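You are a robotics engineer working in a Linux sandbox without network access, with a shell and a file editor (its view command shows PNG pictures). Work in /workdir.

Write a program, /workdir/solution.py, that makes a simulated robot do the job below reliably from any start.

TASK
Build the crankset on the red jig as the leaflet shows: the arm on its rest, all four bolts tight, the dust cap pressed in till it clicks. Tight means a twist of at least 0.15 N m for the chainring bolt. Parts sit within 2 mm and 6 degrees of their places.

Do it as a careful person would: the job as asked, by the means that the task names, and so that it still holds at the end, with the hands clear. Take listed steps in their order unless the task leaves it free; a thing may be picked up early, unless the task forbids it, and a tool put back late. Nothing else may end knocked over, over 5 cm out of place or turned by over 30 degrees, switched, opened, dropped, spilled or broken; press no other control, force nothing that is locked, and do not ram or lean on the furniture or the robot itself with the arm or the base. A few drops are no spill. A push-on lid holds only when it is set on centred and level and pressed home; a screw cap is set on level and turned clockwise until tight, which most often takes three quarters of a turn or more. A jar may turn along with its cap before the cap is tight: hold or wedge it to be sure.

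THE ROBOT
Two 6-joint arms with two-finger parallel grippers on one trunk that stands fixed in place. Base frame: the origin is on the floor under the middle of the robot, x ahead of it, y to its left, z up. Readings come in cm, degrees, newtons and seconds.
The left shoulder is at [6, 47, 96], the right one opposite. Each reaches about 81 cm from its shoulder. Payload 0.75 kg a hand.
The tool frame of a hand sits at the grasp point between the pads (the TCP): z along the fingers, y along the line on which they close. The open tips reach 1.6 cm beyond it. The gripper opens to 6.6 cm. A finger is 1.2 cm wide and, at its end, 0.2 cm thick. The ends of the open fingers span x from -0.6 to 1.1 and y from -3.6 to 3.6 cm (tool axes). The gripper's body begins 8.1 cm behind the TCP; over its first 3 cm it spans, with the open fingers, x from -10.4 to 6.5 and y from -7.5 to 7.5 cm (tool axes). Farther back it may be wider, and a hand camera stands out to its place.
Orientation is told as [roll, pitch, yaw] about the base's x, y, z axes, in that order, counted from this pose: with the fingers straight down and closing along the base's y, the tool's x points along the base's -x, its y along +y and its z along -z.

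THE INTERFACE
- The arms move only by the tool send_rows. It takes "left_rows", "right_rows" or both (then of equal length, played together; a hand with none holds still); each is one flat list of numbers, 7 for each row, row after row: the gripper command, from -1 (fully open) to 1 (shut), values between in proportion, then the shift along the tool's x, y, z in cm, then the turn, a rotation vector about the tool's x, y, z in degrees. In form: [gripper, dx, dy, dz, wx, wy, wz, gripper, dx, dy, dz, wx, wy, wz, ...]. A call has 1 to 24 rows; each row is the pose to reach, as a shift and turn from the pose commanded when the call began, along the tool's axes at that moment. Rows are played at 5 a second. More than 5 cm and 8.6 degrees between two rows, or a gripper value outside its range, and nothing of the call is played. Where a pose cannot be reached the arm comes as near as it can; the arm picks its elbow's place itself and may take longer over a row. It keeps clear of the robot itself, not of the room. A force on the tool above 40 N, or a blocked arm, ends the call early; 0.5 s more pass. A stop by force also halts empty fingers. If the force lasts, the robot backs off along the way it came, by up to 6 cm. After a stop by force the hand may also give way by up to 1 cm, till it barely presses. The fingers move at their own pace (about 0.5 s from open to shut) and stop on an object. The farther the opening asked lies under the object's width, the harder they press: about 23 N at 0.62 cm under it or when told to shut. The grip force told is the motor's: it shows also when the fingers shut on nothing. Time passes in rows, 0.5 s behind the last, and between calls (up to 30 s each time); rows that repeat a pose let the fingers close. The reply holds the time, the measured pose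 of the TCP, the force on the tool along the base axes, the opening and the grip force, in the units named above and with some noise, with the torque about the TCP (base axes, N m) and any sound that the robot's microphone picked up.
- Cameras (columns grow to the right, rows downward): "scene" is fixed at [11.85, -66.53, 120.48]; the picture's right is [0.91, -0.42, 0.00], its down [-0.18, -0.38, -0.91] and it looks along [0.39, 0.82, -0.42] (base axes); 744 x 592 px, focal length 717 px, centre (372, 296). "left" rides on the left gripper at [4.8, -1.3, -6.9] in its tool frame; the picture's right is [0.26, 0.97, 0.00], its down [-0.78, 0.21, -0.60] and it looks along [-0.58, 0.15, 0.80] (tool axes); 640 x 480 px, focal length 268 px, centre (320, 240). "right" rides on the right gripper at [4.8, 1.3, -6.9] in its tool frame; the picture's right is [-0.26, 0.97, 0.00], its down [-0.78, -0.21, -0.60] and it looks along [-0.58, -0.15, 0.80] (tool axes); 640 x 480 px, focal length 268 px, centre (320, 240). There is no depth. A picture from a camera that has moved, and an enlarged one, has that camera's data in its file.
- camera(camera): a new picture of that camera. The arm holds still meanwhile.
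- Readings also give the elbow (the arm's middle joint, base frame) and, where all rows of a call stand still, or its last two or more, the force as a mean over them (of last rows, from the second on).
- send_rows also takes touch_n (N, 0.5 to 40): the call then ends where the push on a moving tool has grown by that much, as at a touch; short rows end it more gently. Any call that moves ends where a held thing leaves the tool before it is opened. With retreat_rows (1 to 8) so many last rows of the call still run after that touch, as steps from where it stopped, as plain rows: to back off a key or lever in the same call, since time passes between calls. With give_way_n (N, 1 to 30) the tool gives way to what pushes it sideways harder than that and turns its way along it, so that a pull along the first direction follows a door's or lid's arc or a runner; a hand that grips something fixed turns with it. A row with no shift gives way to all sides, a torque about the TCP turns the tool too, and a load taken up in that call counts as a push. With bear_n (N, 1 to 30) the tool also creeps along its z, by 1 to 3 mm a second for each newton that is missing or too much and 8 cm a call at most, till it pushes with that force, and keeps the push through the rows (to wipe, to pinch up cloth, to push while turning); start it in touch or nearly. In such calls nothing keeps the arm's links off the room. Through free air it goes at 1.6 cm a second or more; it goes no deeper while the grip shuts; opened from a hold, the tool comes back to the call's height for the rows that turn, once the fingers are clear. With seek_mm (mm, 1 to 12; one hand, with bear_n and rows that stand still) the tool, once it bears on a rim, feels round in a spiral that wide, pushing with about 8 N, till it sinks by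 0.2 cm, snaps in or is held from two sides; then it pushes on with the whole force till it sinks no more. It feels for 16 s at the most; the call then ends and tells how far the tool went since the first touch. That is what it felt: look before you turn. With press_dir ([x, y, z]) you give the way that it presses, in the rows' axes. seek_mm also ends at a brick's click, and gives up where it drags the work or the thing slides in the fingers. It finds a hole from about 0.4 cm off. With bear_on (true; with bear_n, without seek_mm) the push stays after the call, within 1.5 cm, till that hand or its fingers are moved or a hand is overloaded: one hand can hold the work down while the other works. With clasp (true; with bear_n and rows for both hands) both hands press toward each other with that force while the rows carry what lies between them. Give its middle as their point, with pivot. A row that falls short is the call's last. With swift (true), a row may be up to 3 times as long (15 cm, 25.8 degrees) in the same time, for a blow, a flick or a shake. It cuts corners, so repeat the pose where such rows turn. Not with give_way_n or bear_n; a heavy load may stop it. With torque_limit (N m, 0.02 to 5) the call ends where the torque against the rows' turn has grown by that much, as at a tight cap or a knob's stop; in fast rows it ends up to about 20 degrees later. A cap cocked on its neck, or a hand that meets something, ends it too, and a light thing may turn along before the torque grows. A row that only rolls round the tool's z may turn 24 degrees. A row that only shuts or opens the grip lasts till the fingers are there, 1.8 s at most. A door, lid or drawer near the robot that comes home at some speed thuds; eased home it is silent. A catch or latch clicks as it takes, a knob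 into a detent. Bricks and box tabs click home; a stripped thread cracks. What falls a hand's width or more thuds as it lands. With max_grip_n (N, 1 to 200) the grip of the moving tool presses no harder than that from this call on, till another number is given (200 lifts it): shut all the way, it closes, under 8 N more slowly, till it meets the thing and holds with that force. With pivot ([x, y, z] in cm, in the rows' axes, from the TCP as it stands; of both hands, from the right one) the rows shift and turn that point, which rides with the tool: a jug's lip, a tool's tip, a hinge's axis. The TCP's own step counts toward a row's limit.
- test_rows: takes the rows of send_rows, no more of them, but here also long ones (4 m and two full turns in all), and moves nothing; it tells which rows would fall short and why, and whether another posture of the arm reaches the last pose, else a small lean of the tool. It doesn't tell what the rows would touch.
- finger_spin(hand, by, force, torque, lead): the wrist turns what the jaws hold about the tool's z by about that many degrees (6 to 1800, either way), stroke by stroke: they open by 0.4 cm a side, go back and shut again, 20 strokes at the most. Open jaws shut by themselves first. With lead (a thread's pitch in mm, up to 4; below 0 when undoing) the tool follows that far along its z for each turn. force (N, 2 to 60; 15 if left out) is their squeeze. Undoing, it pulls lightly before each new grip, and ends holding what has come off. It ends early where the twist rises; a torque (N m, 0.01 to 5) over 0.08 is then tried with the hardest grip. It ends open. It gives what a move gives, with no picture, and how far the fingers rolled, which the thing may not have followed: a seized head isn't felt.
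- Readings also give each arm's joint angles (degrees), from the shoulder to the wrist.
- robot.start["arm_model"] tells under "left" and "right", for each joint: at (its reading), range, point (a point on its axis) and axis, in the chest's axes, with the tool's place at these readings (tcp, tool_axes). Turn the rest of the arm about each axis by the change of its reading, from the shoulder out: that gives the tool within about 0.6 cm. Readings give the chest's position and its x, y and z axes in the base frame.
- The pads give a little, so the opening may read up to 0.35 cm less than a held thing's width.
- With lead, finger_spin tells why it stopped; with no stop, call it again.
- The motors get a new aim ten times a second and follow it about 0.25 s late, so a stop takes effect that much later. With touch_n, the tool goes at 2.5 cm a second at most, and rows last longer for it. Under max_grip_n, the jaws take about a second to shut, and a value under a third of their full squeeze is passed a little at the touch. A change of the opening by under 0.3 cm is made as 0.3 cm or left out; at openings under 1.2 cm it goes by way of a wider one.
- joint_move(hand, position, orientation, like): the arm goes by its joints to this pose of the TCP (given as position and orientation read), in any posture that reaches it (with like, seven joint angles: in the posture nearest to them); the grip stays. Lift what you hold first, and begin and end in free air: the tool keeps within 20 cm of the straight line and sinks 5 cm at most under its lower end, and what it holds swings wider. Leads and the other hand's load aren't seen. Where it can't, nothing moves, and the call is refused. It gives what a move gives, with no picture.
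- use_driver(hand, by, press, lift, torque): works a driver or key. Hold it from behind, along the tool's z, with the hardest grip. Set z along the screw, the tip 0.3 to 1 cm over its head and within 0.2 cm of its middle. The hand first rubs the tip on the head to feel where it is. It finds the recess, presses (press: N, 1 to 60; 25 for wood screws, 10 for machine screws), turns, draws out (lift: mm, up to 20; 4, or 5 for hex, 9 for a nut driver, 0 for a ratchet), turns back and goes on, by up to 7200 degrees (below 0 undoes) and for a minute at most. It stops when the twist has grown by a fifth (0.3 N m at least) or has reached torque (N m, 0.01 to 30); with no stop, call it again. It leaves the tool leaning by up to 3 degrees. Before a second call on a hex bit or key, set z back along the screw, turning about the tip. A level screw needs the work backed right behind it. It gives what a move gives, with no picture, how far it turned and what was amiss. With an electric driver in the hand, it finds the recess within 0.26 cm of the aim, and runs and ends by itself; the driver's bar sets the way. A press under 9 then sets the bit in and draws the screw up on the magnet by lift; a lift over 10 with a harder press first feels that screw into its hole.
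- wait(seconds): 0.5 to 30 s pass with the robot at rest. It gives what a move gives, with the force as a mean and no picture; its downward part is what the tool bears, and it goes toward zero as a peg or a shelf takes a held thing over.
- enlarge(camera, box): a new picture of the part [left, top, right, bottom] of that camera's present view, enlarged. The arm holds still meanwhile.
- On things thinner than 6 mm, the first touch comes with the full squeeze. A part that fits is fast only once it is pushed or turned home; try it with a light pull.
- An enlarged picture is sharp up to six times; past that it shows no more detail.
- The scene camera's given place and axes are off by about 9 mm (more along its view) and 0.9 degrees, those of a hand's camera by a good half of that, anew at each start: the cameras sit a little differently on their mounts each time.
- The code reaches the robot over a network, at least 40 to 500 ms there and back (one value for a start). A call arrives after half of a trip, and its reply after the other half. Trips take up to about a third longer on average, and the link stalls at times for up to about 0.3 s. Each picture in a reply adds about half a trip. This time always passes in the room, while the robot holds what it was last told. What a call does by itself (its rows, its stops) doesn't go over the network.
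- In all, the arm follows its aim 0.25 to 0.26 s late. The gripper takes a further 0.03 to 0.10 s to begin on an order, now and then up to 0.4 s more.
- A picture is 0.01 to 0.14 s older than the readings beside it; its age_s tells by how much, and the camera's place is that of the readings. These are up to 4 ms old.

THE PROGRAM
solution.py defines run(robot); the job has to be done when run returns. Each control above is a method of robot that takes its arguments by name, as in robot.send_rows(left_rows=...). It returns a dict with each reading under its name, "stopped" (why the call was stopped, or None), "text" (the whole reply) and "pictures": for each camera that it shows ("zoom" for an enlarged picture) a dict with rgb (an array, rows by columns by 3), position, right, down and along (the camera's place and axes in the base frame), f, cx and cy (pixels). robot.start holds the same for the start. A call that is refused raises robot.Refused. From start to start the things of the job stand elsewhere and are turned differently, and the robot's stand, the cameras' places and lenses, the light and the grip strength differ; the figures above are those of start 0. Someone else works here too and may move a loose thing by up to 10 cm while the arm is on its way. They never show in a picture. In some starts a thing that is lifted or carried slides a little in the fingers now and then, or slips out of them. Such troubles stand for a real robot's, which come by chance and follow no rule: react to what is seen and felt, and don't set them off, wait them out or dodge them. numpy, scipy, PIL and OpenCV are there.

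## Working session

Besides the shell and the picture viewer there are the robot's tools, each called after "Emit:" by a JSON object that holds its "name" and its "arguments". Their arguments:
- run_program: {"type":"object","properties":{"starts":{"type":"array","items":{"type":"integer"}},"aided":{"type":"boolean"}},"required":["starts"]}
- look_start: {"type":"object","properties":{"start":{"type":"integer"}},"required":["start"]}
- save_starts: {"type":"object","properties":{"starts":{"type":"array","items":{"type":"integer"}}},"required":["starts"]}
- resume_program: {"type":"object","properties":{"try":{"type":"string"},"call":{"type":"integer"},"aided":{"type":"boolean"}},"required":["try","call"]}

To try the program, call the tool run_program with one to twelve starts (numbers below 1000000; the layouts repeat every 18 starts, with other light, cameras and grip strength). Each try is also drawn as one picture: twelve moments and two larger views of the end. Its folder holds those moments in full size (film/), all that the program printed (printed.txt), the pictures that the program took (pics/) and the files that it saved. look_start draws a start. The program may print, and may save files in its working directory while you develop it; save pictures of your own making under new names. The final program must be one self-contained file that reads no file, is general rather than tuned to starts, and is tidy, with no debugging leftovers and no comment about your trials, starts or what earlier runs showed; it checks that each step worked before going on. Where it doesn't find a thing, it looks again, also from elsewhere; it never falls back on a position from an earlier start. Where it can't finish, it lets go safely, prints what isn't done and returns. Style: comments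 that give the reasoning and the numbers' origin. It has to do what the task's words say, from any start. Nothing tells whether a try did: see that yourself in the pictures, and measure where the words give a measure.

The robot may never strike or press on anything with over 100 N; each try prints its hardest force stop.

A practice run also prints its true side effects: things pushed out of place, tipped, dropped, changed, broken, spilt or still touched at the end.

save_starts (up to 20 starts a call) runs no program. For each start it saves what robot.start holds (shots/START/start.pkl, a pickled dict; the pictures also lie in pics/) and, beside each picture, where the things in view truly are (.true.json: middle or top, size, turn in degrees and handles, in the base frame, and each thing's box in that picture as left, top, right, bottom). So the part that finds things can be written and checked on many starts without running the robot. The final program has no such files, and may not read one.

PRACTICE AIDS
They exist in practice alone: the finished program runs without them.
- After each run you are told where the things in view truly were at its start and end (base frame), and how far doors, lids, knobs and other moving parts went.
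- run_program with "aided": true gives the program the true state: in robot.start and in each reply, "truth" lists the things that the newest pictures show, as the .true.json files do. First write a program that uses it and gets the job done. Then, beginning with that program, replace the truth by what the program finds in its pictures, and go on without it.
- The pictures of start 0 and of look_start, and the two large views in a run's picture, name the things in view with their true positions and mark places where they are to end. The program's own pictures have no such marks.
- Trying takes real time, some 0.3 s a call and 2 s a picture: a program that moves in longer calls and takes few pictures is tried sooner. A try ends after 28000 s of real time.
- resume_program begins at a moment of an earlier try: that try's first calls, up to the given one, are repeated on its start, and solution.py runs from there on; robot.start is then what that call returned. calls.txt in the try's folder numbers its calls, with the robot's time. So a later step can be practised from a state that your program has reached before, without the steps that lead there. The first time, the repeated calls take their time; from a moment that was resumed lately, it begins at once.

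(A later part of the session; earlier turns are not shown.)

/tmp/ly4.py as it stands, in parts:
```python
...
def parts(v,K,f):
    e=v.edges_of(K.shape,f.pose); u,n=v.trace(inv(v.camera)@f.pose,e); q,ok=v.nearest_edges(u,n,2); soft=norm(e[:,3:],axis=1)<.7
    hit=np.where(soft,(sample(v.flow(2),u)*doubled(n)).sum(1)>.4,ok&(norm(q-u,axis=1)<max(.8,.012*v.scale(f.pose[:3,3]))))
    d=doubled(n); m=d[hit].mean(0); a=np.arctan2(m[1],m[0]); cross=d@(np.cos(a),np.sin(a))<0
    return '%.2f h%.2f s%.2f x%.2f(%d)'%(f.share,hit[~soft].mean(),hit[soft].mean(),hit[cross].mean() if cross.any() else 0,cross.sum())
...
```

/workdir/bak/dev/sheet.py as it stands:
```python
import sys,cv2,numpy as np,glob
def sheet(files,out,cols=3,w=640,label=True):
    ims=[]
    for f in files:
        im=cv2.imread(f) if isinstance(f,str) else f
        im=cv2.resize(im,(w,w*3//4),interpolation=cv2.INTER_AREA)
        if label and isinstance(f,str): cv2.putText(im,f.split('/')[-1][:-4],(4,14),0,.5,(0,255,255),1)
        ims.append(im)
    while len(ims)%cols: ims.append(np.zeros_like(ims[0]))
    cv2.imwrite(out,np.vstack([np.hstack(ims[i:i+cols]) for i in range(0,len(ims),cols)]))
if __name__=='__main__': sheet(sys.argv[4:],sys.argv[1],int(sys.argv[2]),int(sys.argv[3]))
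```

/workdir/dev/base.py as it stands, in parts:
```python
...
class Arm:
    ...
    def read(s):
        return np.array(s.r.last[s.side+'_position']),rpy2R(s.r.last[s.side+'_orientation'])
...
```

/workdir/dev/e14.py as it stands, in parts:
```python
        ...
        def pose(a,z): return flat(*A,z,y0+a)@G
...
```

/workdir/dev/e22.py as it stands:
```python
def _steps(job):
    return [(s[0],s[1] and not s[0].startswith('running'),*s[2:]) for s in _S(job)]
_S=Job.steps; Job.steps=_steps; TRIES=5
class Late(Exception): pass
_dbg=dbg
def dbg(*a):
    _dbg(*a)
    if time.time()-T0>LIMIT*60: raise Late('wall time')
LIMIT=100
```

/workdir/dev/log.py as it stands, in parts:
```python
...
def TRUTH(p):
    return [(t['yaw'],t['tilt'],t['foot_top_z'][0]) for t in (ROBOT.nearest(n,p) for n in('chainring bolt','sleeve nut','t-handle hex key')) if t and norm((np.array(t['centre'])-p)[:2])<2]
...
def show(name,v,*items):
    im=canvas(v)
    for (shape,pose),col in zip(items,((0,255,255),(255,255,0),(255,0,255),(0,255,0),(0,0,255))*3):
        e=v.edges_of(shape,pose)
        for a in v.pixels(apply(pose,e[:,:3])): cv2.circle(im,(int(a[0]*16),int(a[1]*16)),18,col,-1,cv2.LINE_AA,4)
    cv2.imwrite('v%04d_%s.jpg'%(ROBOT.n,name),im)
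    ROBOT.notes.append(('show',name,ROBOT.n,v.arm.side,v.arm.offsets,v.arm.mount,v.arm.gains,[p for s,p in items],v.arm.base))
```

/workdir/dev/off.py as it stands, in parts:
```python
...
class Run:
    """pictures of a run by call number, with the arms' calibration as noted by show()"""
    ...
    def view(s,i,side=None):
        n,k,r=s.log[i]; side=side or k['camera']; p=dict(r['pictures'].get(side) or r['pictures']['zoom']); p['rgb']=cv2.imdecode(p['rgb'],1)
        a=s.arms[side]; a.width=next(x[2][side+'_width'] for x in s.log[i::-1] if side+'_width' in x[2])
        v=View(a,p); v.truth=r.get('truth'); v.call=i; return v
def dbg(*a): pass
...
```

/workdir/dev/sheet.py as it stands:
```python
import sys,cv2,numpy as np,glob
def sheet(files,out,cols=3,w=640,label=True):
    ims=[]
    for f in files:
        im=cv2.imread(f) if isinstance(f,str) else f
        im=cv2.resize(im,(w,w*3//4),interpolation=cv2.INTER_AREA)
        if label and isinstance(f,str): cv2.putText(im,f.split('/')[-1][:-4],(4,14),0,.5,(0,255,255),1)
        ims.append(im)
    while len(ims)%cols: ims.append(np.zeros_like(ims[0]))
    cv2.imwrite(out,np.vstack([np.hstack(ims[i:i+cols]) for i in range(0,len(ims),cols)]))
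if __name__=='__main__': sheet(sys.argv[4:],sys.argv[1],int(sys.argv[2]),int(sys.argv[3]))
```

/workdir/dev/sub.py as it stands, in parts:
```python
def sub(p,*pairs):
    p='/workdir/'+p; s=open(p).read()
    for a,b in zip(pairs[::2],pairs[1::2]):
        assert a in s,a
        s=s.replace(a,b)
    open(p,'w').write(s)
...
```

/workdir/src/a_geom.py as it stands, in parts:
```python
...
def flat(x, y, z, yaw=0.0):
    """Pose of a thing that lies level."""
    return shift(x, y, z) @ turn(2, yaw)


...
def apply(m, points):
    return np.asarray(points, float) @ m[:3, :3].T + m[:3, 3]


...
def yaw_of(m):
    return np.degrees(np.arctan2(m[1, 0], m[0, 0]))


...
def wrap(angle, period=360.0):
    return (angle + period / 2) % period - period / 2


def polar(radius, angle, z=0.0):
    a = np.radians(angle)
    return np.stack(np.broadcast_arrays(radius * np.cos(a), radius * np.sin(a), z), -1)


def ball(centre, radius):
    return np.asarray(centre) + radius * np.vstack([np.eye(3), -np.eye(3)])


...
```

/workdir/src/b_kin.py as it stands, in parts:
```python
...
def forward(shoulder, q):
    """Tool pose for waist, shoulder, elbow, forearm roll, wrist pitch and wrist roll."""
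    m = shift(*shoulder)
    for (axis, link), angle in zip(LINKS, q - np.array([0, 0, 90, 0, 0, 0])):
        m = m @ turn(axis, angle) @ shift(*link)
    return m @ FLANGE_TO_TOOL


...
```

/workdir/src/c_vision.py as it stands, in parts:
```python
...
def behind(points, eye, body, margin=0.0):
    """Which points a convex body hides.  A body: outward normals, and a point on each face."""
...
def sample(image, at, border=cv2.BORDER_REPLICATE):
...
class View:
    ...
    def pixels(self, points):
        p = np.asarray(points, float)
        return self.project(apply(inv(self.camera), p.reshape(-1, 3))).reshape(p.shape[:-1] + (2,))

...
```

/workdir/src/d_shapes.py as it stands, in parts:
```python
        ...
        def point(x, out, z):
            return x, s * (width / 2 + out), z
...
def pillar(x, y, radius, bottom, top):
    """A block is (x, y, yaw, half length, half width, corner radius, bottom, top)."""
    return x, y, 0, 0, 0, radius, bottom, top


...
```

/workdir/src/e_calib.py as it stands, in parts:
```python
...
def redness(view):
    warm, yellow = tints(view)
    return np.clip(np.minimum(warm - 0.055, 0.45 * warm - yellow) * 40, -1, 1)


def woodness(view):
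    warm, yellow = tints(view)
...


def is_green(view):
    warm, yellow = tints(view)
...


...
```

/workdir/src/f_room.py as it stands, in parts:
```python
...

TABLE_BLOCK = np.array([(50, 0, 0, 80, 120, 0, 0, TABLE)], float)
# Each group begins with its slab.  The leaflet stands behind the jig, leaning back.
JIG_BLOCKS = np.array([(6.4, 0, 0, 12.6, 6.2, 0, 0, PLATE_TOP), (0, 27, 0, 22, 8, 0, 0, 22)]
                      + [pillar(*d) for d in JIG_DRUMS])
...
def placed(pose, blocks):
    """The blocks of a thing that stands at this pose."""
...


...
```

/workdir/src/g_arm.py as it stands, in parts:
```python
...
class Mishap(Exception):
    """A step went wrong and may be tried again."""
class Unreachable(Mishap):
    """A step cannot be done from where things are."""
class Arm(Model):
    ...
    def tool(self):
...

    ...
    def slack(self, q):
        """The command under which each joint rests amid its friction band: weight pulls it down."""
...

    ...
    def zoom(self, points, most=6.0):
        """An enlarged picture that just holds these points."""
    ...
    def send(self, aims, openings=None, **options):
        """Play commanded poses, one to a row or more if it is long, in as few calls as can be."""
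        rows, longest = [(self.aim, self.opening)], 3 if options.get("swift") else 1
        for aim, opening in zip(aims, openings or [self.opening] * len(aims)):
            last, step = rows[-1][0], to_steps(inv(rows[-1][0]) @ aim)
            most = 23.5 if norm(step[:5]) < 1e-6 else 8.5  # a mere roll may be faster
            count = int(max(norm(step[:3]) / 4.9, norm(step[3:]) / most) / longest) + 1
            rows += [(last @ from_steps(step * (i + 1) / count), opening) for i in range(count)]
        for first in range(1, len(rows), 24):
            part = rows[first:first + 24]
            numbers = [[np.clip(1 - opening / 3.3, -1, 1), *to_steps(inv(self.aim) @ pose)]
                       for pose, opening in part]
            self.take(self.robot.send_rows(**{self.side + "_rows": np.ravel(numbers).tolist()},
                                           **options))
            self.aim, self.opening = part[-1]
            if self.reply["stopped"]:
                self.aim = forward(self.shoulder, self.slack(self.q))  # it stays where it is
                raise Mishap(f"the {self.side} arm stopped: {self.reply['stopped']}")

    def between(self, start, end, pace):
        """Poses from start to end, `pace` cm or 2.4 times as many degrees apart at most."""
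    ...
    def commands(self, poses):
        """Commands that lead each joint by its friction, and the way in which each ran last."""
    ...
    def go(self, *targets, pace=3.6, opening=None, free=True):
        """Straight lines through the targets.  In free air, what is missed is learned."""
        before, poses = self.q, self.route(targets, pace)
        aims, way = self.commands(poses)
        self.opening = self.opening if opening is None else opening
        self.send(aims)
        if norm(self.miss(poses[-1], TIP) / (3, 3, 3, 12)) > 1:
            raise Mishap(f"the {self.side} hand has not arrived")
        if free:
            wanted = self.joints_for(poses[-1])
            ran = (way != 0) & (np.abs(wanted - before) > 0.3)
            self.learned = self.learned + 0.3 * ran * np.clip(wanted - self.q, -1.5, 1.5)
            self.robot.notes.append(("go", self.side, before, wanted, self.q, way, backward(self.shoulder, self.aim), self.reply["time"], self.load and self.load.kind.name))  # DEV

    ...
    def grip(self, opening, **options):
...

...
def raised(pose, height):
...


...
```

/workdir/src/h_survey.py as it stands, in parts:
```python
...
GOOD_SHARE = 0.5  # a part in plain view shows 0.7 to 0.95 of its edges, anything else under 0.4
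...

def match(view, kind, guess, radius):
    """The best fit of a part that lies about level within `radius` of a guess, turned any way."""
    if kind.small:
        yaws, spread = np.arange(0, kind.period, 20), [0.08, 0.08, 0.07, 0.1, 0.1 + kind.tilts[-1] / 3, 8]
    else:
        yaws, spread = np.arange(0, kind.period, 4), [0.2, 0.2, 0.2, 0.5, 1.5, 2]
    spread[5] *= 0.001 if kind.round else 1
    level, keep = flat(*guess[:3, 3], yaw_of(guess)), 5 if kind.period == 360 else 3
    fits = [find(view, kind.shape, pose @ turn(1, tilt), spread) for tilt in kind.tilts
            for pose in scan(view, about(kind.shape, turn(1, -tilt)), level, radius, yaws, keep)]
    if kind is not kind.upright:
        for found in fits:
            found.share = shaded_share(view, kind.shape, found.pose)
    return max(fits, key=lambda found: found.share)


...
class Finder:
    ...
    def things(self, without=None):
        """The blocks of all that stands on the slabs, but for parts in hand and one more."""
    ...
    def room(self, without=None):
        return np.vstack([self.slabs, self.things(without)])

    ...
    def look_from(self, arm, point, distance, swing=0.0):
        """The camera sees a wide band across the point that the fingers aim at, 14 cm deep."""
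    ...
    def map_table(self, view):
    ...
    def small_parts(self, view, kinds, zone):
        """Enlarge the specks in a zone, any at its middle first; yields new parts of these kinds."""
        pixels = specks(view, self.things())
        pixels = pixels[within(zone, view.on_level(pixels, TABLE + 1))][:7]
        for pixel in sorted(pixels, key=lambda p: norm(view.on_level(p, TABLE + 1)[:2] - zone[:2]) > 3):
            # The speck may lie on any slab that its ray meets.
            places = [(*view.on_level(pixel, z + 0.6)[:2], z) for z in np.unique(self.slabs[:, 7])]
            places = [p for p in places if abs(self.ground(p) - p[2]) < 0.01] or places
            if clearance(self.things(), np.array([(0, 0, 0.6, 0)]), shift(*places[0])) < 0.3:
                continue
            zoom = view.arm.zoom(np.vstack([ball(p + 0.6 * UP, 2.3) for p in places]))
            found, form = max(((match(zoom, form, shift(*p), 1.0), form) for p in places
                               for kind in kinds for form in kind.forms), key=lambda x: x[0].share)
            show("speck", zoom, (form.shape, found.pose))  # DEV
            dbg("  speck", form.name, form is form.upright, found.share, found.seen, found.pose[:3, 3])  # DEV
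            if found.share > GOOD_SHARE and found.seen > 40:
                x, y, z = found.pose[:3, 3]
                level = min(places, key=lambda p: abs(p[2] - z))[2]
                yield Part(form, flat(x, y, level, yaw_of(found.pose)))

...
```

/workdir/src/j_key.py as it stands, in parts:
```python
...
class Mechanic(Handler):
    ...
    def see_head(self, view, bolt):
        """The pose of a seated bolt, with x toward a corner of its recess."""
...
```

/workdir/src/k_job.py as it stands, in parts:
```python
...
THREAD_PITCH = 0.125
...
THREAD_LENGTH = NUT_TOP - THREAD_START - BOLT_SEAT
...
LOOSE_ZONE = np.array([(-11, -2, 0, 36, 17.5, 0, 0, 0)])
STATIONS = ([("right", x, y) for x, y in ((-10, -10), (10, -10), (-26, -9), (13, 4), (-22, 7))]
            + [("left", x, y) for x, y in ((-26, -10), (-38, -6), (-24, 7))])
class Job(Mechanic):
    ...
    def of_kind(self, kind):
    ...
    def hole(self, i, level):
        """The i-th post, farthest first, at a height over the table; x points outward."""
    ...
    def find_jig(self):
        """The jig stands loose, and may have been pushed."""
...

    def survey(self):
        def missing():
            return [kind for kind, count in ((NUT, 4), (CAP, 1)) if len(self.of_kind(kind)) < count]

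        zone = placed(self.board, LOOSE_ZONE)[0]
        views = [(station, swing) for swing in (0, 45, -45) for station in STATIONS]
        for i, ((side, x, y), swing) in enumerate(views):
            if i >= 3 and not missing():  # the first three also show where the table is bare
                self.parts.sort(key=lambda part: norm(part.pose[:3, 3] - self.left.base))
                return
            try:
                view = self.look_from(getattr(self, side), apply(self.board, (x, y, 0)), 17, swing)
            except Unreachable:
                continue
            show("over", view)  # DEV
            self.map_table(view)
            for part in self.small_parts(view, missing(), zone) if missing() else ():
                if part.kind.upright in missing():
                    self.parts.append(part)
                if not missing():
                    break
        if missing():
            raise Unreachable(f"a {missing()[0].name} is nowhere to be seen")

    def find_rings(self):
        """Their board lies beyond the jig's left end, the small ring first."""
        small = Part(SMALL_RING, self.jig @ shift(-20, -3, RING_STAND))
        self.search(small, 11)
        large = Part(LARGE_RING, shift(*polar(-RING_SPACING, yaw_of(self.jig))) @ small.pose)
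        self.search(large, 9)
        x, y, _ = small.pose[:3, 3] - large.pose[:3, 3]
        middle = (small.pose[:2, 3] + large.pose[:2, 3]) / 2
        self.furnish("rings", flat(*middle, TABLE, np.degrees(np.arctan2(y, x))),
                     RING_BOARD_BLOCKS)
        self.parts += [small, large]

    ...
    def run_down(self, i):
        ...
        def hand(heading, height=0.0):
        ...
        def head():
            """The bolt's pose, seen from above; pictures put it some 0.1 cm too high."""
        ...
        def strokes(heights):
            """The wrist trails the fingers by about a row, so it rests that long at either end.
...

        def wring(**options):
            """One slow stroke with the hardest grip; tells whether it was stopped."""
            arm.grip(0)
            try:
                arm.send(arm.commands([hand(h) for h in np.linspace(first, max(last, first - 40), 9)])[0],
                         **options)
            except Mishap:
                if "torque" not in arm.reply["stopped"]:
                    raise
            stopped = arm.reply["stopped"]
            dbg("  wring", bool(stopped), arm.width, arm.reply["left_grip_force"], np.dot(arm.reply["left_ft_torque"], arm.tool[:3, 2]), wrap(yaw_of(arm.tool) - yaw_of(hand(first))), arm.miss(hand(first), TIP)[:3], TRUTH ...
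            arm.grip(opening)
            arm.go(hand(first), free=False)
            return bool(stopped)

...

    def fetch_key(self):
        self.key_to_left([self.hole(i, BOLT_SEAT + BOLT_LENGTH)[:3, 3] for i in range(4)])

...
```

```bash
cd /workdir && cat dev/off.py | head -70; ls runs | tr '\n' ' ' | cut -c1-1500
```

```text
"""offline harness: loads the modules of src/ and logged pictures"""
import pickle,glob,sys,time,os
for _f in sorted(glob.glob('/workdir/src/[a-y]_*.py')): exec(compile(open(_f).read(),_f,'exec'))
np.set_printoptions(precision=2,suppress=True,linewidth=170)
sys.path.insert(0,'/workdir/dev')
from sheet import sheet
OArm=Model
def loadrun(d):
    arms={s:OArm(s) for s in('left','right')}; V=[]
    for i,(n,k,r) in enumerate(pickle.load(open(d+'/log.pkl','rb'))):
        if 'left_position' in r:
            for s in arms: arms[s].width=r[s+'_width']
        for c,p in r['pictures'].items():
            c2=k.get('camera',c)
            if c2=='scene': continue
            v=View(arms[c2],p); v.zoom=c=='zoom'; v.truth=r.get('truth'); v.call=i; V.append(v)
    return arms,V
def canvas(v,k=1,gamma=1.):
    im=np.ascontiguousarray(v.rgb[...,::-1])
    if gamma!=1: im=(255*(im/255.)**gamma).astype('u1')
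    return cv2.resize(im,None,fx=k,fy=k,interpolation=cv2.INTER_CUBIC) if k!=1 else im.copy()
def dots(im,u,k=1,col=(0,255,255),r=12):
    for a in u:
        if np.abs(a).max()<3000: cv2.circle(im,(int(((a[0]+.5)*k-.5)*16),int(((a[1]+.5)*k-.5)*16)),r,col,-1,cv2.LINE_AA,4)
    return im
def draw(v,shape,pose,k=1,im=None,col=(0,255,255),gamma=1.,txt=None):
    if im is None: im=canvas(v,k,gamma)
    e=v.edges_of(shape,pose); dots(im,v.pixels(apply(pose,e[:,:3])),k,col,16)
    if txt: cv2.putText(im,txt,(5,25),0,.8,(255,255,0),2)
    return im
def top(v,pose,x0,x1,y0,y1,z,s,grid=1):
    X,Y=np.meshgrid(np.arange(x0,x1,1/s),np.arange(y1,y0,-1/s))
    im=sample(canvas(v,1,.7),v.pixels(apply(pose,np.stack([X,Y,0*X+z],-1))),cv2.BORDER_CONSTANT)
    if grid:
        for x in np.arange(np.ceil(x0),x1,grid):
            for y in np.arange(np.ceil(y0),y1,grid): cv2.circle(im,(int(round((x-x0)*s)),int(round((y1-y)*s))),2 if x==0 or y==0 else 1,(255,255,0),-1)
    return im
def fitdims(items,make,dims,keys,rounds=(5,4,3,2,2,2,2),verbose=True):
    """items: [views, pose, spread]; joint GN over poses and dims (make(dims)->shape with fixed point count apart from hiding)"""
    for reach in rounds:
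        H=np.eye(len(keys))/.3**2; G=np.zeros(len(keys)); K=[]
        for it in items:
            views,pose,spread=it[:3]
            if len(it)<4: it.append(pose)
            rows=[]
            for v in views:
                eye=apply(inv(pose),v.camera[:3,3]); E=make(dims,eye,False); vis=make(dims,eye,True)
                ok=np.isin(E.view([('',float)]*6)[:,0],vis.view([('',float)]*6)[:,0])&v.shows(apply(pose,E[:,:3]))
                m=inv(v.camera)@pose; u,n=v.trace(m,E); q,o=v.nearest_edges(u,n,reach); ok&=o
                f=lambda m,E:((v.project(apply(m,E[ok,:3]))-q[ok])*n[ok]).sum(1)
                r=f(m,E); w=1/np.sqrt(max(.5,reach/4)**2+r**2)*min(1,(60/max(1,len(r)))**.5)
                Jp=[(f(m@from_steps(np.eye(6)[i]*1e-3),E)-r)/1e-3 for i in range(6)]; Js=[]
                for k in keys:
                    E2=make({**dims,k:dims[k]+1e-4},eye,False); Js.append((f(m,E2)-r)/1e-4 if len(E2)==len(E) else 0*r)
                rows.append(np.c_[np.array(Jp).T,np.array(Js).T,r]*w[:,None])
            rows.append(np.c_[np.diag(1/np.array(spread)),np.zeros((6,len(keys))),to_steps(inv(it[3])@pose)/spread])
            B=np.vstack(rows); k=np.linalg.lstsq(B[:,:6],B[:,6:],rcond=None)[0]; Z=B[:,6:]-B[:,:6]@k
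            H+=Z[:,:-1].T@Z[:,:-1]; G+=Z[:,:-1].T@Z[:,-1]; K.append(k)
        d=-np.linalg.solve(H,G)
        for k,x in zip(keys,d): dims[k]+=x
        for it,k in zip(items,K): it[1]=it[1]@from_steps(-k@np.r_[d,1])
    if verbose: print({k:'%.3f(%.3f)'%(dims[k],s) for k,s in zip(keys,np.sqrt(np.diag(inv(H))))})
    return dims
def survey(k):
    arms,V=loadrun(f'/workdir/runs/004_start{k}'); C=pickle.load(open('/workdir/dev/cal4.pkl','rb')); P={}
    for s,a in arms.items(): o,a.mount,a.gains,P[s]=C[k,s]; a.set_offsets(o)
    return arms,V,P['left'],P['right']
def truth(v,name): return [t for t in v.truth if t['name']==name]
COL=dict(k=(0,0,0),r=(0,0,255),g=(0,160,0),b=(255,0,0),m=(255,0,255),c=(200,200,0),y=(0,180,220))
def plot(series,xl,yl,w=260,h=240,step=None,title='',line=False):
002_start0 003_start0 004_start0 004_start13 004_start5 004_start7 006_start0 006_start7 006_start8 007_start1 007_start10 007_start7 008_start10 009_start10 010_start1 010_start10 010_start7 011_start12 011_start6 012_start12 012_start5 013_start1 013_start13 013_start5 014_start1 015_start1 016_start1 016_start14 017_start14 018_start14 019_start0 019_start1 019_start14 020_start20 020_start21 020_start22 020_start24 020_start26 020_start27 020_start28 020_start29 020_start30 020_start33 020_start34 020_start35 021_start1 021_start13 021_start24 021_start29 022_start1 022_start13 023_start1 023_start13 023_start5 023_start7 024_start1 024_start13 024_start29 024_start5 025_start29 026_start29 027_start29 028_start10 028_start2 028_start6 028_start7 029_start38 029_start42 029_start46 029_start47 030_start6 031_start0 031_start1 031_start2 032_start5 032_start6 032_start7 
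```

```bash
cd /workdir && sed -n 80,140p dev/off.py; grep -c speck runs/02[0-9]_*/dbg.txt | tr '\n' ' '
```

```text
    return im
def loadlog(d):
    f=open(d+'/log.pk','rb'); out=[]
    while True:
        try: out.append(pickle.load(f))
        except Exception: return out
class Run:
    """pictures of a run by call number, with the arms' calibration as noted by show()"""
    def __init__(s,d):
        d=d if d.startswith('/') else '/workdir/runs/'+d
        s.log=loadlog(d); s.notes=pickle.load(open(d+'/notes.pkl','rb')); s.shows=[n for n in s.notes if n[0]=='show']; s.arms={k:Model(k) for k in('left','right')}
        for n in s.shows: a=s.arms[n[3]]; a.set_offsets(n[4]); a.mount,a.gains=n[5],n[6]; a.base=n[8] if len(n)>8 else a.base
        s.pics=[i for i,(n,k,r) in enumerate(s.log) if r['pictures']]
    def view(s,i,side=None):
        n,k,r=s.log[i]; side=side or k['camera']; p=dict(r['pictures'].get(side) or r['pictures']['zoom']); p['rgb']=cv2.imdecode(p['rgb'],1)
        a=s.arms[side]; a.width=next(x[2][side+'_width'] for x in s.log[i::-1] if side+'_width' in x[2])
        v=View(a,p); v.truth=r.get('truth'); v.call=i; return v
def dbg(*a): pass
def show(*a): pass
import json
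def layout(k):
    T=json.load(open(f'/workdir/shots/{k}/pics/000_scene.true.json'))['things']
    b=np.array([t['centre'] for t in T if t['name']=='chainring bolt']); s=np.array([t['centre'] for t in T if t['name']=='chainring spacer']); c=[t for t in T if t['name']=='crank'][0]
    d=s[np.argmin(s[:,1])]-s[np.argmax(s[:,1])]; yaw=np.degrees(np.arctan2(d[1],d[0]))
    B=flat(*b.mean(0)[:2],74,yaw)@shift(12.1,5.7); return T,B
JIGS={0:(58.2,27),1:(52.8,21.5),2:(57.7,27.8),3:(53.6,22.5),4:(53,12),5:(47.1,27.6),6:(49.6,6),7:(47.3,15.5),8:(63,11.4),9:(49.6,11.7),10:(53.3,6.5),11:(48.6,16.8),12:(48.2,5),13:(49.4,17.2),14:(58.8,20.8),15:(59.2,21.8),16:(49.1,13.2),17:(57.5,21.3)}
def overview(k):
    R=Run(f'020_start{k}'); T,_=layout(k); O=[n for n in R.shows if n[1]=='over']
    return R,T,O[0][7][0],O[-1][7][0]
S20=(20,21,22,24,26,27,28,29,30,33,34,35)
runs/020_start20/dbg.txt:0 runs/020_start21/dbg.txt:0 runs/020_start22/dbg.txt:0 runs/020_start24/dbg.txt:0 runs/020_start26/dbg.txt:0 runs/020_start27/dbg.txt:0 runs/020_start28/dbg.txt:0 runs/020_start29/dbg.txt:0 runs/020_start30/dbg.txt:0 runs/020_start33/dbg.txt:0 runs/020_start34/dbg.txt:0 runs/020_start35/dbg.txt:0 runs/021_start1/dbg.txt:11 runs/021_start13/dbg.txt:14 runs/021_start24/dbg.txt:52 runs/021_start29/dbg.txt:10 runs/022_start1/dbg.txt:0 runs/022_start13/dbg.txt:0 runs/023_start1/dbg.txt:0 runs/023_start13/dbg.txt:0 runs/023_start5/dbg.txt:0 runs/023_start7/dbg.txt:0 runs/024_start1/dbg.txt:81 runs/024_start13/dbg.txt:15 runs/024_start29/dbg.txt:10 runs/024_start5/dbg.txt:27 runs/025_start29/dbg.txt:0 runs/026_start29/dbg.txt:0 runs/027_start29/dbg.txt:0 runs/028_start10/dbg.txt:11 runs/028_start2/dbg.txt:15 runs/028_start6/dbg.txt:9 runs/028_start7/dbg.txt:37 runs/029_start38/dbg.txt:80 runs/029_start42/dbg.txt:9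 runs/029_start46/dbg.txt:15 runs/029_start47/dbg.txt:18 
```

```bash
cd /workdir && cat > dev/sur.py <<'EOF'
exec(open('dev/off.py').read())
import re
def frac(v,p):
    u=v.pixels(p+polar(1.7,np.arange(0,360,10)))
    m=(is_green(v).astype(bool)|(woodness(v)>0)|(redness(v)>0)).astype(np.float32)
    return sample(m,u).mean()
out=[]
for d in sorted(glob.glob('/workdir/runs/02[1489]_*')):
    if not os.path.exists(d+'/notes.pkl'): continue
    R=Run(d); L={}
    for l in open(d+'/dbg.txt'):
        m=re.match(r'\[(\d+) .*speck (.*?) (True |False )?([\d.]+) (\d+) ',l)
        if m: L[int(m[1])]=(m[2],m[3],float(m[4]))
    row=[]
    for n in R.shows:
        if n[1]=='speck' and n[2] in L and L[n[2]][2]>0.42:
            v=R.view(n[2],n[3]); p=n[7][0][:3,3]
            row.append('%s%s %.2f/%.2f'%(L[n[2]][0][:1],'L' if L[n[2]][1]=='False ' else '',L[n[2]][2],frac(v,p)))
    print(os.path.basename(d),' | '.join(row))
EOF
python3 dev/sur.py
```

```text
021_start1 s 0.78/1.00 | s 0.68/0.68 | d 0.88/0.84 | s 0.80/1.00 | s 0.62/0.80
021_start13 s 0.93/1.00 | s 0.92/0.67 | s 0.88/1.00 | s 0.73/0.94 | d 0.95/0.92
021_start24 s 0.73/0.94 | d 0.89/0.94 | s 0.74/1.00 | s 0.82/1.00 | sL 0.53/0.79
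021_start29 d 0.97/0.86 | s 0.68/0.93 | s 0.90/0.77 | s 0.93/1.00 | s 0.83/1.00
024_start1 s 0.79/0.97 | s 0.70/0.68 | d 0.90/0.81 | s 0.77/1.00 | s 0.62/0.81 | b 0.45/0.27
024_start13 s 0.93/1.00 | s 0.93/0.67 | s 0.83/1.00 | s 0.76/0.96 | d 0.97/0.89 | s 0.93/1.00
024_start29 d 0.97/0.92 | s 0.69/0.94 | s 0.91/0.78 | s 0.92/1.00 | s 0.85/1.00
024_start5 s 0.69/1.00 | s 0.87/1.00 | s 0.81/1.00 | d 0.83/0.97 | s 0.69/1.00 | s 0.79/1.00 | s 0.77/1.00 | s 0.74/1.00 | s 0.84/1.00 | s 0.95/1.00 | s 0.96/1.00 | s 0.95/1.00 | s 0.94/1.00
028_start10 s 0.86/1.00 | s 0.86/1.00 | s 0.86/1.00 | s 0.92/0.69 | d 0.92/0.98 | bL 0.58/1.00
028_start2 d 0.84/0.96 | s 0.93/0.86 | s 0.93/1.00 | sL 1.00/0.85 | s 0.90/0.94 | bL 0.71/1.00
028_start6 d 0.99/0.95 | s 0.61/1.00 | s 0.66/1.00 | sL 0.68/0.97 | s 0.81/1.00
028_start7 d 0.86/0.91 | s 0.79/1.00 | s 0.69/1.00 | s 0.87/1.00 | s 0.65/0.96 | bL 0.57/0.94 | bL 0.57/1.00 | bL 0.46/0.13 | bL 0.45/0.00 | bL 0.51/0.86 | bL 0.70/0.94 | bL 0.52/0.97
029_start38 s 0.86/0.92 | d 0.89/0.80 | sL 0.50/0.46 | s 0.92/0.91 | s 0.89/1.00 | sL 0.49/0.38 | sL 0.46/0.38
029_start42 s 0.74/1.00 | d 0.94/0.97 | s 0.84/1.00 | sL 0.65/0.89 | s 0.77/1.00
029_start46 s 0.74/0.91 | s 0.66/1.00 | s 0.84/1.00 | d 0.92/0.91 | s 0.79/1.00 | s 0.73/0.94
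029_start47 s 0.94/0.75 | s 0.89/1.00 | s 0.78/0.94 | s 0.71/0.92 | d 1.00/0.79
```

```bash
cd /workdir && cp -r src bak/src_029 && cat > /tmp/ed.py <<'EOF'
exec(open('dev/sub.py').read())
sub('src/f_room.py','''TABLE_BLOCK = np.array([(50, 0, 0, 80, 120, 0, 0, TABLE)], float)
''','''TABLE_BLOCK = np.array([(50, 0, 0, 80, 120, 0, 0, TABLE)], float)
ROBOT_BLOCKS = np.array([(0, 0, 0, 18, 70, 0, 0, 86), pillar(6, 47, 13, 0, 100), pillar(6, -47, 13, 0, 100)])
''')
sub('src/h_survey.py','''        return np.vstack([self.slabs, self.things(without)])''','''        return np.vstack([self.slabs, ROBOT_BLOCKS, self.things(without)])''',
'''def match(view, kind, guess, radius):''','''def on_a_top(view, point):
    """Whether table, wood or jig show round a point.  Joints in the floor can pass for a part."""
    tops = (is_green(view) > 0) | (woodness(view) > 0) | (redness(view) > 0)
    around = view.pixels(point + polar(1.7, np.arange(0, 360, 10)))
    return sample(tops.astype(np.float32), around).mean() > 0.55


def match(view, kind, guess, radius):''',
'''            if found.share > GOOD_SHARE and found.seen > 40:
                x, y, z''','''            if found.share > GOOD_SHARE and found.seen > 40 and on_a_top(zoom, found.pose[:3, 3]):
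                x, y, z''')
sub('src/g_arm.py','''            raise Mishap(f"the {self.side} hand has not arrived")''','''            self.aim = forward(self.shoulder, self.slack(self.q))
            raise Mishap(f"the {self.side} hand has not arrived")''')
between('src/k_job.py','    def survey(self):','    def find_rings(self):','''    def sweep(self):
        """Views of all the ground where loose parts may lie, then the same from two other sides."""
        for swing in (0, 45, -45):
            for side, x, y in STATIONS:
                try:
                    view = self.look_from(getattr(self, side), apply(self.board, (x, y, 0)), 17, swing)
                except Unreachable:
                    continue
                show("over", view)  # DEV
                self.map_table(view)
                yield view

    def survey(self):
        def missing():
            return [kind for kind, count in ((NUT, 4), (CAP, 1)) if len(self.of_kind(kind)) < count]

        zone = placed(self.board, LOOSE_ZONE)[0]
        for i, view in enumerate(self.sweep()):
            for part in self.small_parts(view, missing(), zone) if missing() else ():
                if part.kind.upright in missing():
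                    self.parts.append(part)
                if not missing():
                    break
            if i >= 2 and not missing():  # the first three views also show where the table is bare
                break
        if missing():
            raise Unreachable(f"a {missing()[0].name} is nowhere to be seen")
        self.parts.sort(key=lambda part: norm(part.pose[:3, 3] - self.left.base))

    def search(self, part, radius=13.0):
        """A small part that is not near where it was may have rolled anywhere."""
        try:
            super().search(part, radius)
        except Unreachable:
            zone = placed(self.board, LOOSE_ZONE)[0] + (0, 0, 0, 0, 0, 10, 0, 0)
            for view in self.sweep() if part.kind.small else ():
                for found in self.small_parts(view, [part.kind.upright], zone):
                    part.kind, part.pose, part.lost = found.kind, found.pose, False
                    return
            raise

''')
between('src/k_job.py','        def wring(**options):','    def fetch_key(self):','''        def recess():
            return yaw_of(self.see_head(arm.zoom(ball(apply(seat, BOLT_LENGTH * UP), 1.2)), seat))

        def wring():
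            """One slow stroke with the hardest grip; tells whether the bolt has stayed behind.

            The recess looks the same every 60 degrees, so it is judged after 40 at most.
            """
            middle = max(last, first - 40)
            arm.grip(0)
            before = recess()
            arm.send(arm.commands([hand(h) for h in np.linspace(first, middle, 6)])[0])
            seated = wrap(before - recess() - 20, 60) + 20 < 0.4 * (first - middle)
            dbg("  wring", seated, arm.width, arm.reply["left_grip_force"], np.dot(arm.reply["left_ft_torque"], arm.tool[:3, 2]), wrap(yaw_of(arm.tool) - yaw_of(hand(first))), TRUTH(seat[:3, 3]))  # DEV
            if seated and middle > last:
                arm.send(arm.commands([hand(h) for h in np.linspace(middle, max(last, first - 70), 5)])[0])
            arm.grip(opening)
            arm.go(hand(first), free=False)
            return seated

        seat = flat(*head()[:2, 3], seat[2, 3], yaw_of(seat))
        arm.go(raised(hand(first, THREAD_LENGTH), 2.5), hand(first, THREAD_LENGTH), pace=2.5)
        strokes(np.arange(THREAD_LENGTH, 0, -THREAD_PITCH * (span - 3) / 360))  # some 3 degrees are lost
        for _ in range(10):
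            if wring():
                break
            strokes([0] * (200 // span))
        arm.go(raised(arm.tool, 2.5), free=False)
        part.pose = head()
        if part.pose[2, 3] - seat[2, 3] > 0.3:
            raise Mishap("a bolt has not gone all the way down")
        if norm(part.pose[:2, 3] - self.hole(i, 0)[:2, 3]) > 0.25:
            self.find_jig()
            part.pose = self.hole(i, part.pose[2, 3] - TABLE)

''')
EOF
cat dev/sub.py; python3 /tmp/ed.py && dev/mk.sh dev/main.py dev/e22.py && sed -n '/def run_down/,/def fetch_key/p' src/k_job.py | head -30 && cat dev/plan18.py | head -40
```

```text
def sub(p,*pairs):
    p='/workdir/'+p; s=open(p).read()
    for a,b in zip(pairs[::2],pairs[1::2]):
        assert a in s,a
        s=s.replace(a,b)
    open(p,'w').write(s)
def between(p,a,b,new):
    p='/workdir/'+p; s=open(p).read(); i=s.index(a); j=s.index(b,i) if b else len(s); open(p,'w').write(s[:i]+new+s[j:])
    def run_down(self, i):
        """Turn a bolt with the fingers till it is seated, and as tight as they get it."""
        arm, part, seat = self.left, self.of_kind(BOLT)[i], self.hole(i, BOLT_SEAT)
        cost, lean, first, last = self.best_stroke(self.room(part), seat)
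        if not np.isfinite(cost):
            raise Unreachable("the fingers have no room to turn a bolt")
        span, opening = first - last, STROKE_OPENING

        def hand(heading, height=0.0):
            return raised(seat, height) @ grasp_at(STROKE_GRIP, heading, lean)

        def head():
            """The bolt's pose, seen from above; pictures put it some 0.1 cm too high."""
            arm.travel(self.room(), raised(hand(first - span / 2), 3.8), opening=opening)
            view = arm.zoom(ball(apply(seat, 1.7 * UP), 1.7))
            found = max((find(view, head_shape, raised(seat, z), (0.12, 0.12, 0.15, 0.1, 0.1, 0.01))
                         for z in (0.1, 0.45, 0.8)), key=lambda f: f.share)
            show("head", view, (head_shape, found.pose))  # DEV
            dbg("  head", found.share, to_steps(inv(seat) @ found.pose))  # DEV
            if found.share < GOOD_SHARE:
                raise Mishap("a bolt's head is not to be seen")
            return found.pose

        def strokes(heights):
            """The wrist trails the fingers by about a row, so it rests that long at either end.
            A gentle grip (some 9 N) slips on a seated head without shoving the jig."""
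            rows, forth = [], np.linspace(first, last, int(np.ceil(span / 25)) + 1)
            for height, lower in zip(heights, [*heights[1:], 0]):
                rows += [(h, height, 0.9) for h in (*forth[1:], last)]
                rows += [(h, lower, opening) for h in (*forth[-2::-1], first)]
"""dry run of the planner on all layouts"""
exec(open('/workdir/dev/off.py').read())
class Fake:
    Refused=Exception; notes=[]
POSTS={k:p for ks,p in (((0,2),(58,26.4)),((1,3),(53,21.4)),((4,),(53,11.4)),((5,),(48,26.4)),((6,12),(48,6.4)),((7,11,13),(48,16.4)),((8,),(63,11.4)),((9,16),(48,11.4)),((10,),(53,6.4)),((14,15,17),(58,21.4))) for k in ks}
def world(k):
    T,B=layout(k); r=Fake(); r.start=pickle.load(open(f'/workdir/shots/{k}/start.pkl','rb')); H=Job(r)
    JY={}
    H.board=B; H.jig=H.jig_home=J=flat(*POSTS[k],74,-90)
    H.furnish('jig',J,JIG_BLOCKS); H.furnish('board',B,BOARD_BLOCKS); H.hole_angles=sorted(HOLE_ANGLES,key=lambda a:-norm(apply(J,polar(5.2,a))-H.left.base))
    H.parts=[Part(kind,B@place) for kind,places in((SPACER,SPACER_PEGS),(BOLT,BOLT_CUPS),(CRANK,[CRANK_STAND])) for place in places]
    seen=[]
    for kk in (k,k+18):
        for f in glob.glob(f'/workdir/shots/{kk}/pics/*.true.json'):
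            for t in json.load(open(f))['things']:
                if any(t['name']==s['name'] and norm(np.array(t['centre'])-s['centre'])<1 for s in seen): continue
                seen.append(t)
    for t in seen:
        x,y,z=t['centre']; lv=74+1.7*(z>75.6)
        if t['name']=='sleeve nut': H.parts.append(Part(NUT.forms[t['tilt']>45],flat(x,y,lv,{2:73,6:4,12:100}[k] if t['tilt']>45 else t['yaw'])))
        if t['name']=='dust cap': H.parts.append(Part(CAP,flat(x,y,lv)))
        if 'chainring'==t['name'][6:]: H.parts.append(Part(SMALL_RING if t['name'][0]=='s' else LARGE_RING,flat(x,y,76.9,t['yaw'])))
    s,l=H.of_kind(SMALL_RING)[0],H.of_kind(LARGE_RING)[0]; d=s.pose[:3,3]-l.pose[:3,3]
    H.furnish('rings',flat(*(s.pose+l.pose)[:2,3]/2,74,np.degrees(np.arctan2(d[1],d[0]))),RING_BOARD_BLOCKS)
    g=apply(inv(B),TABLE_GRID.reshape(-1,3)); ok=(TABLE_GRID.reshape(-1,3)[:,0]>J[0,3]-20.5)&(g[:,1]<15)&(g[:,0]<28)&(g[:,0]>-50)
    for b in H.slabs[1:]: ok&=~within(b,TABLE_GRID)
    H.bare=ok.reshape(H.bare.shape).astype('u1'); H.parts.sort(key=lambda p:norm(p.pose[:3,3]-H.left.base))
    return H
def dry(k):
    H=world(k); out=[]
    def best(arm,part,goal):
        t=transfers(part.kind,*(H.grasp_costs(arm,part,p) for p in(part.pose,goal))); i=np.unravel_index(np.argmin(t),t.shape); return '%s%.0f/%d'%(arm.side[0],t[i],LEANS[i[2]])
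    def move(arm,part,goal): out.append(best(arm,part,goal)+'>'+part.kind.name[0].upper()*(part.kind in(CAP,CRANK))); part.pose=goal
    H.move=move
    def fit_part(part,goal,*a,**k):
        for _ in range(3):
            if part.kind is not part.kind.upright: out.append('U'); H.stand_up(part)
        H.bring_in_reach(part,goal); out.append(best(H.left,part,goal)+' '); part.pose=H.plan(H.left,part,goal)[1]
    H.fit_part=fit_part
    def tighten(i):
```

```bash
cd /workdir && time timeout 550 python3 dev/plan18.py 2>&1 | cut -c1-330
```

```text
real	0m0.403s
user	0m0.546s
sys	0m0.032s
```

```bash
cd /workdir && sed -n 40,80p dev/plan18.py; nproc
```

```text
    def tighten(i):
        p=H.of_kind(BOLT)[i]; s=H.hole(i,BOLT_SEAT); c,l,a,b=H.best_stroke(H.room(p),s); out.append('[%d/%d c%.1f] '%(a-b,l,c)); p.pose=s
    L=H.left
    def travel(b,t,**k): L.q=L.joints_for(t)
    def drag(w): L.q=L.joints_for(shift(*w)@L.tool); out.append('drag(%.1f,%.1f) '%tuple(w[:2]))
    L.travel=travel; L.go=lambda *t,**k:travel(0,t[-1]); L.settle=L.grip=H.use=H.find_jig=lambda *a:0; H.holds=lambda *a:True; L.drag=drag
    for n,_,f,*a in H.steps()[2:-1]:
        if 'finding' in n or 'key' in n: continue
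        if n[-1] not in '234' and 'running' not in n: out.append('\n     '*(n[:4] in('bolt',))+n[:2].upper()+':')
        try: (tighten if 'running' in n else f)(*a)
        except (Unreachable,IndexError) as e: out.append('XXX ')
        except Mishap:
            out.append('(retry)')
            try: f(*a)
            except Mishap: out.append('XXX ')
    print('%2d'%k,''.join(out),flush=True)
if __name__=='__main__':
    for k in map(int,sys.argv[1:]): t=time.time(); dry(k); print('      %.0fs'%(time.time()-t))
2
```

```bash
cd /workdir && (timeout 500 python3 dev/plan18.py 6 2 > /tmp/p1.txt 2>&1 & timeout 500 python3 dev/plan18.py 12 15 > /tmp/p2.txt 2>&1; wait); cat /tmp/p1.txt /tmp/p2.txt | cut -c1-400
```

```text
 6 DR:drag(-3.7,2.0) SL:l2/25 r0/0>l0/5 Ur1/0>Ur5/30>r0/0>l0/5 r0/0>l0/5 SM:l0/0 SP:r0/0>l1/15 r0/0>l0/5 r0/0>l0/5 r0/5>l0/0 LA:l0/0 CR:r1/0>Cl1/10 
     BO:r0/0>l1/15 [50/10 c5.5] r0/0>l0/5 [150/5 c1.6] r0/0>l0/5 [70/10 c2.9] r0/0>l0/5 [150/0 c1.5] DU:r0/0>Dl0/5 
      37s
 2 DR:SL:l1/15 l2/25 r1/10>l1/15 Ur5/30>r1/15>l0/10 SM:l0/0 SP:l6/35 r1/15>l1/15 r1/15>l1/10 r1/15>l1/10 LA:l0/0 CR:r9/45>Cl2/10 
     BO:l1/20 [50/15 c5.1] l1/20 [100/15 c2.3] l1/20 [70/0 c2.5] l2/25 [150/0 c1.5] DU:l0/10 
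      24s
12 DR:drag(-3.0,2.9) SL:r0/0>l1/15 r0/0>l0/5 r1/0>l0/5 Ur4/30>r0/5>l0/0 SM:l0/0 SP:r0/0>l1/15 r0/0>l0/5 r0/0>l0/5 r0/5>l0/0 LA:l0/0 CR:r0/0>Cl1/10 
     BO:r0/0>l1/15 [50/10 c5.3] r0/0>l0/5 [150/0 c1.6] r0/0>l0/5 [70/0 c2.8] r0/0>l0/5 [150/0 c1.5] DU:r1/0>Dl0/5 
      32s
15 DR:SL:l2/20 r1/15>l1/15 r2/15>l0/10 r6/35>l0/0 SM:l0/5 SP:r1/20>l2/20 r1/15>l1/15 r1/15>l0/10 r1/15>l0/5 LA:l0/5 CR:r4/30>Cl3/20 
     BO:l2/25 [40/20 c6.6] l2/30 [70/20 c2.9] l3/30 [70/10 c2.7] r1/20>l0/5 [150/0 c1.5] DU:r1/15>Dl1/15 
      23s
```

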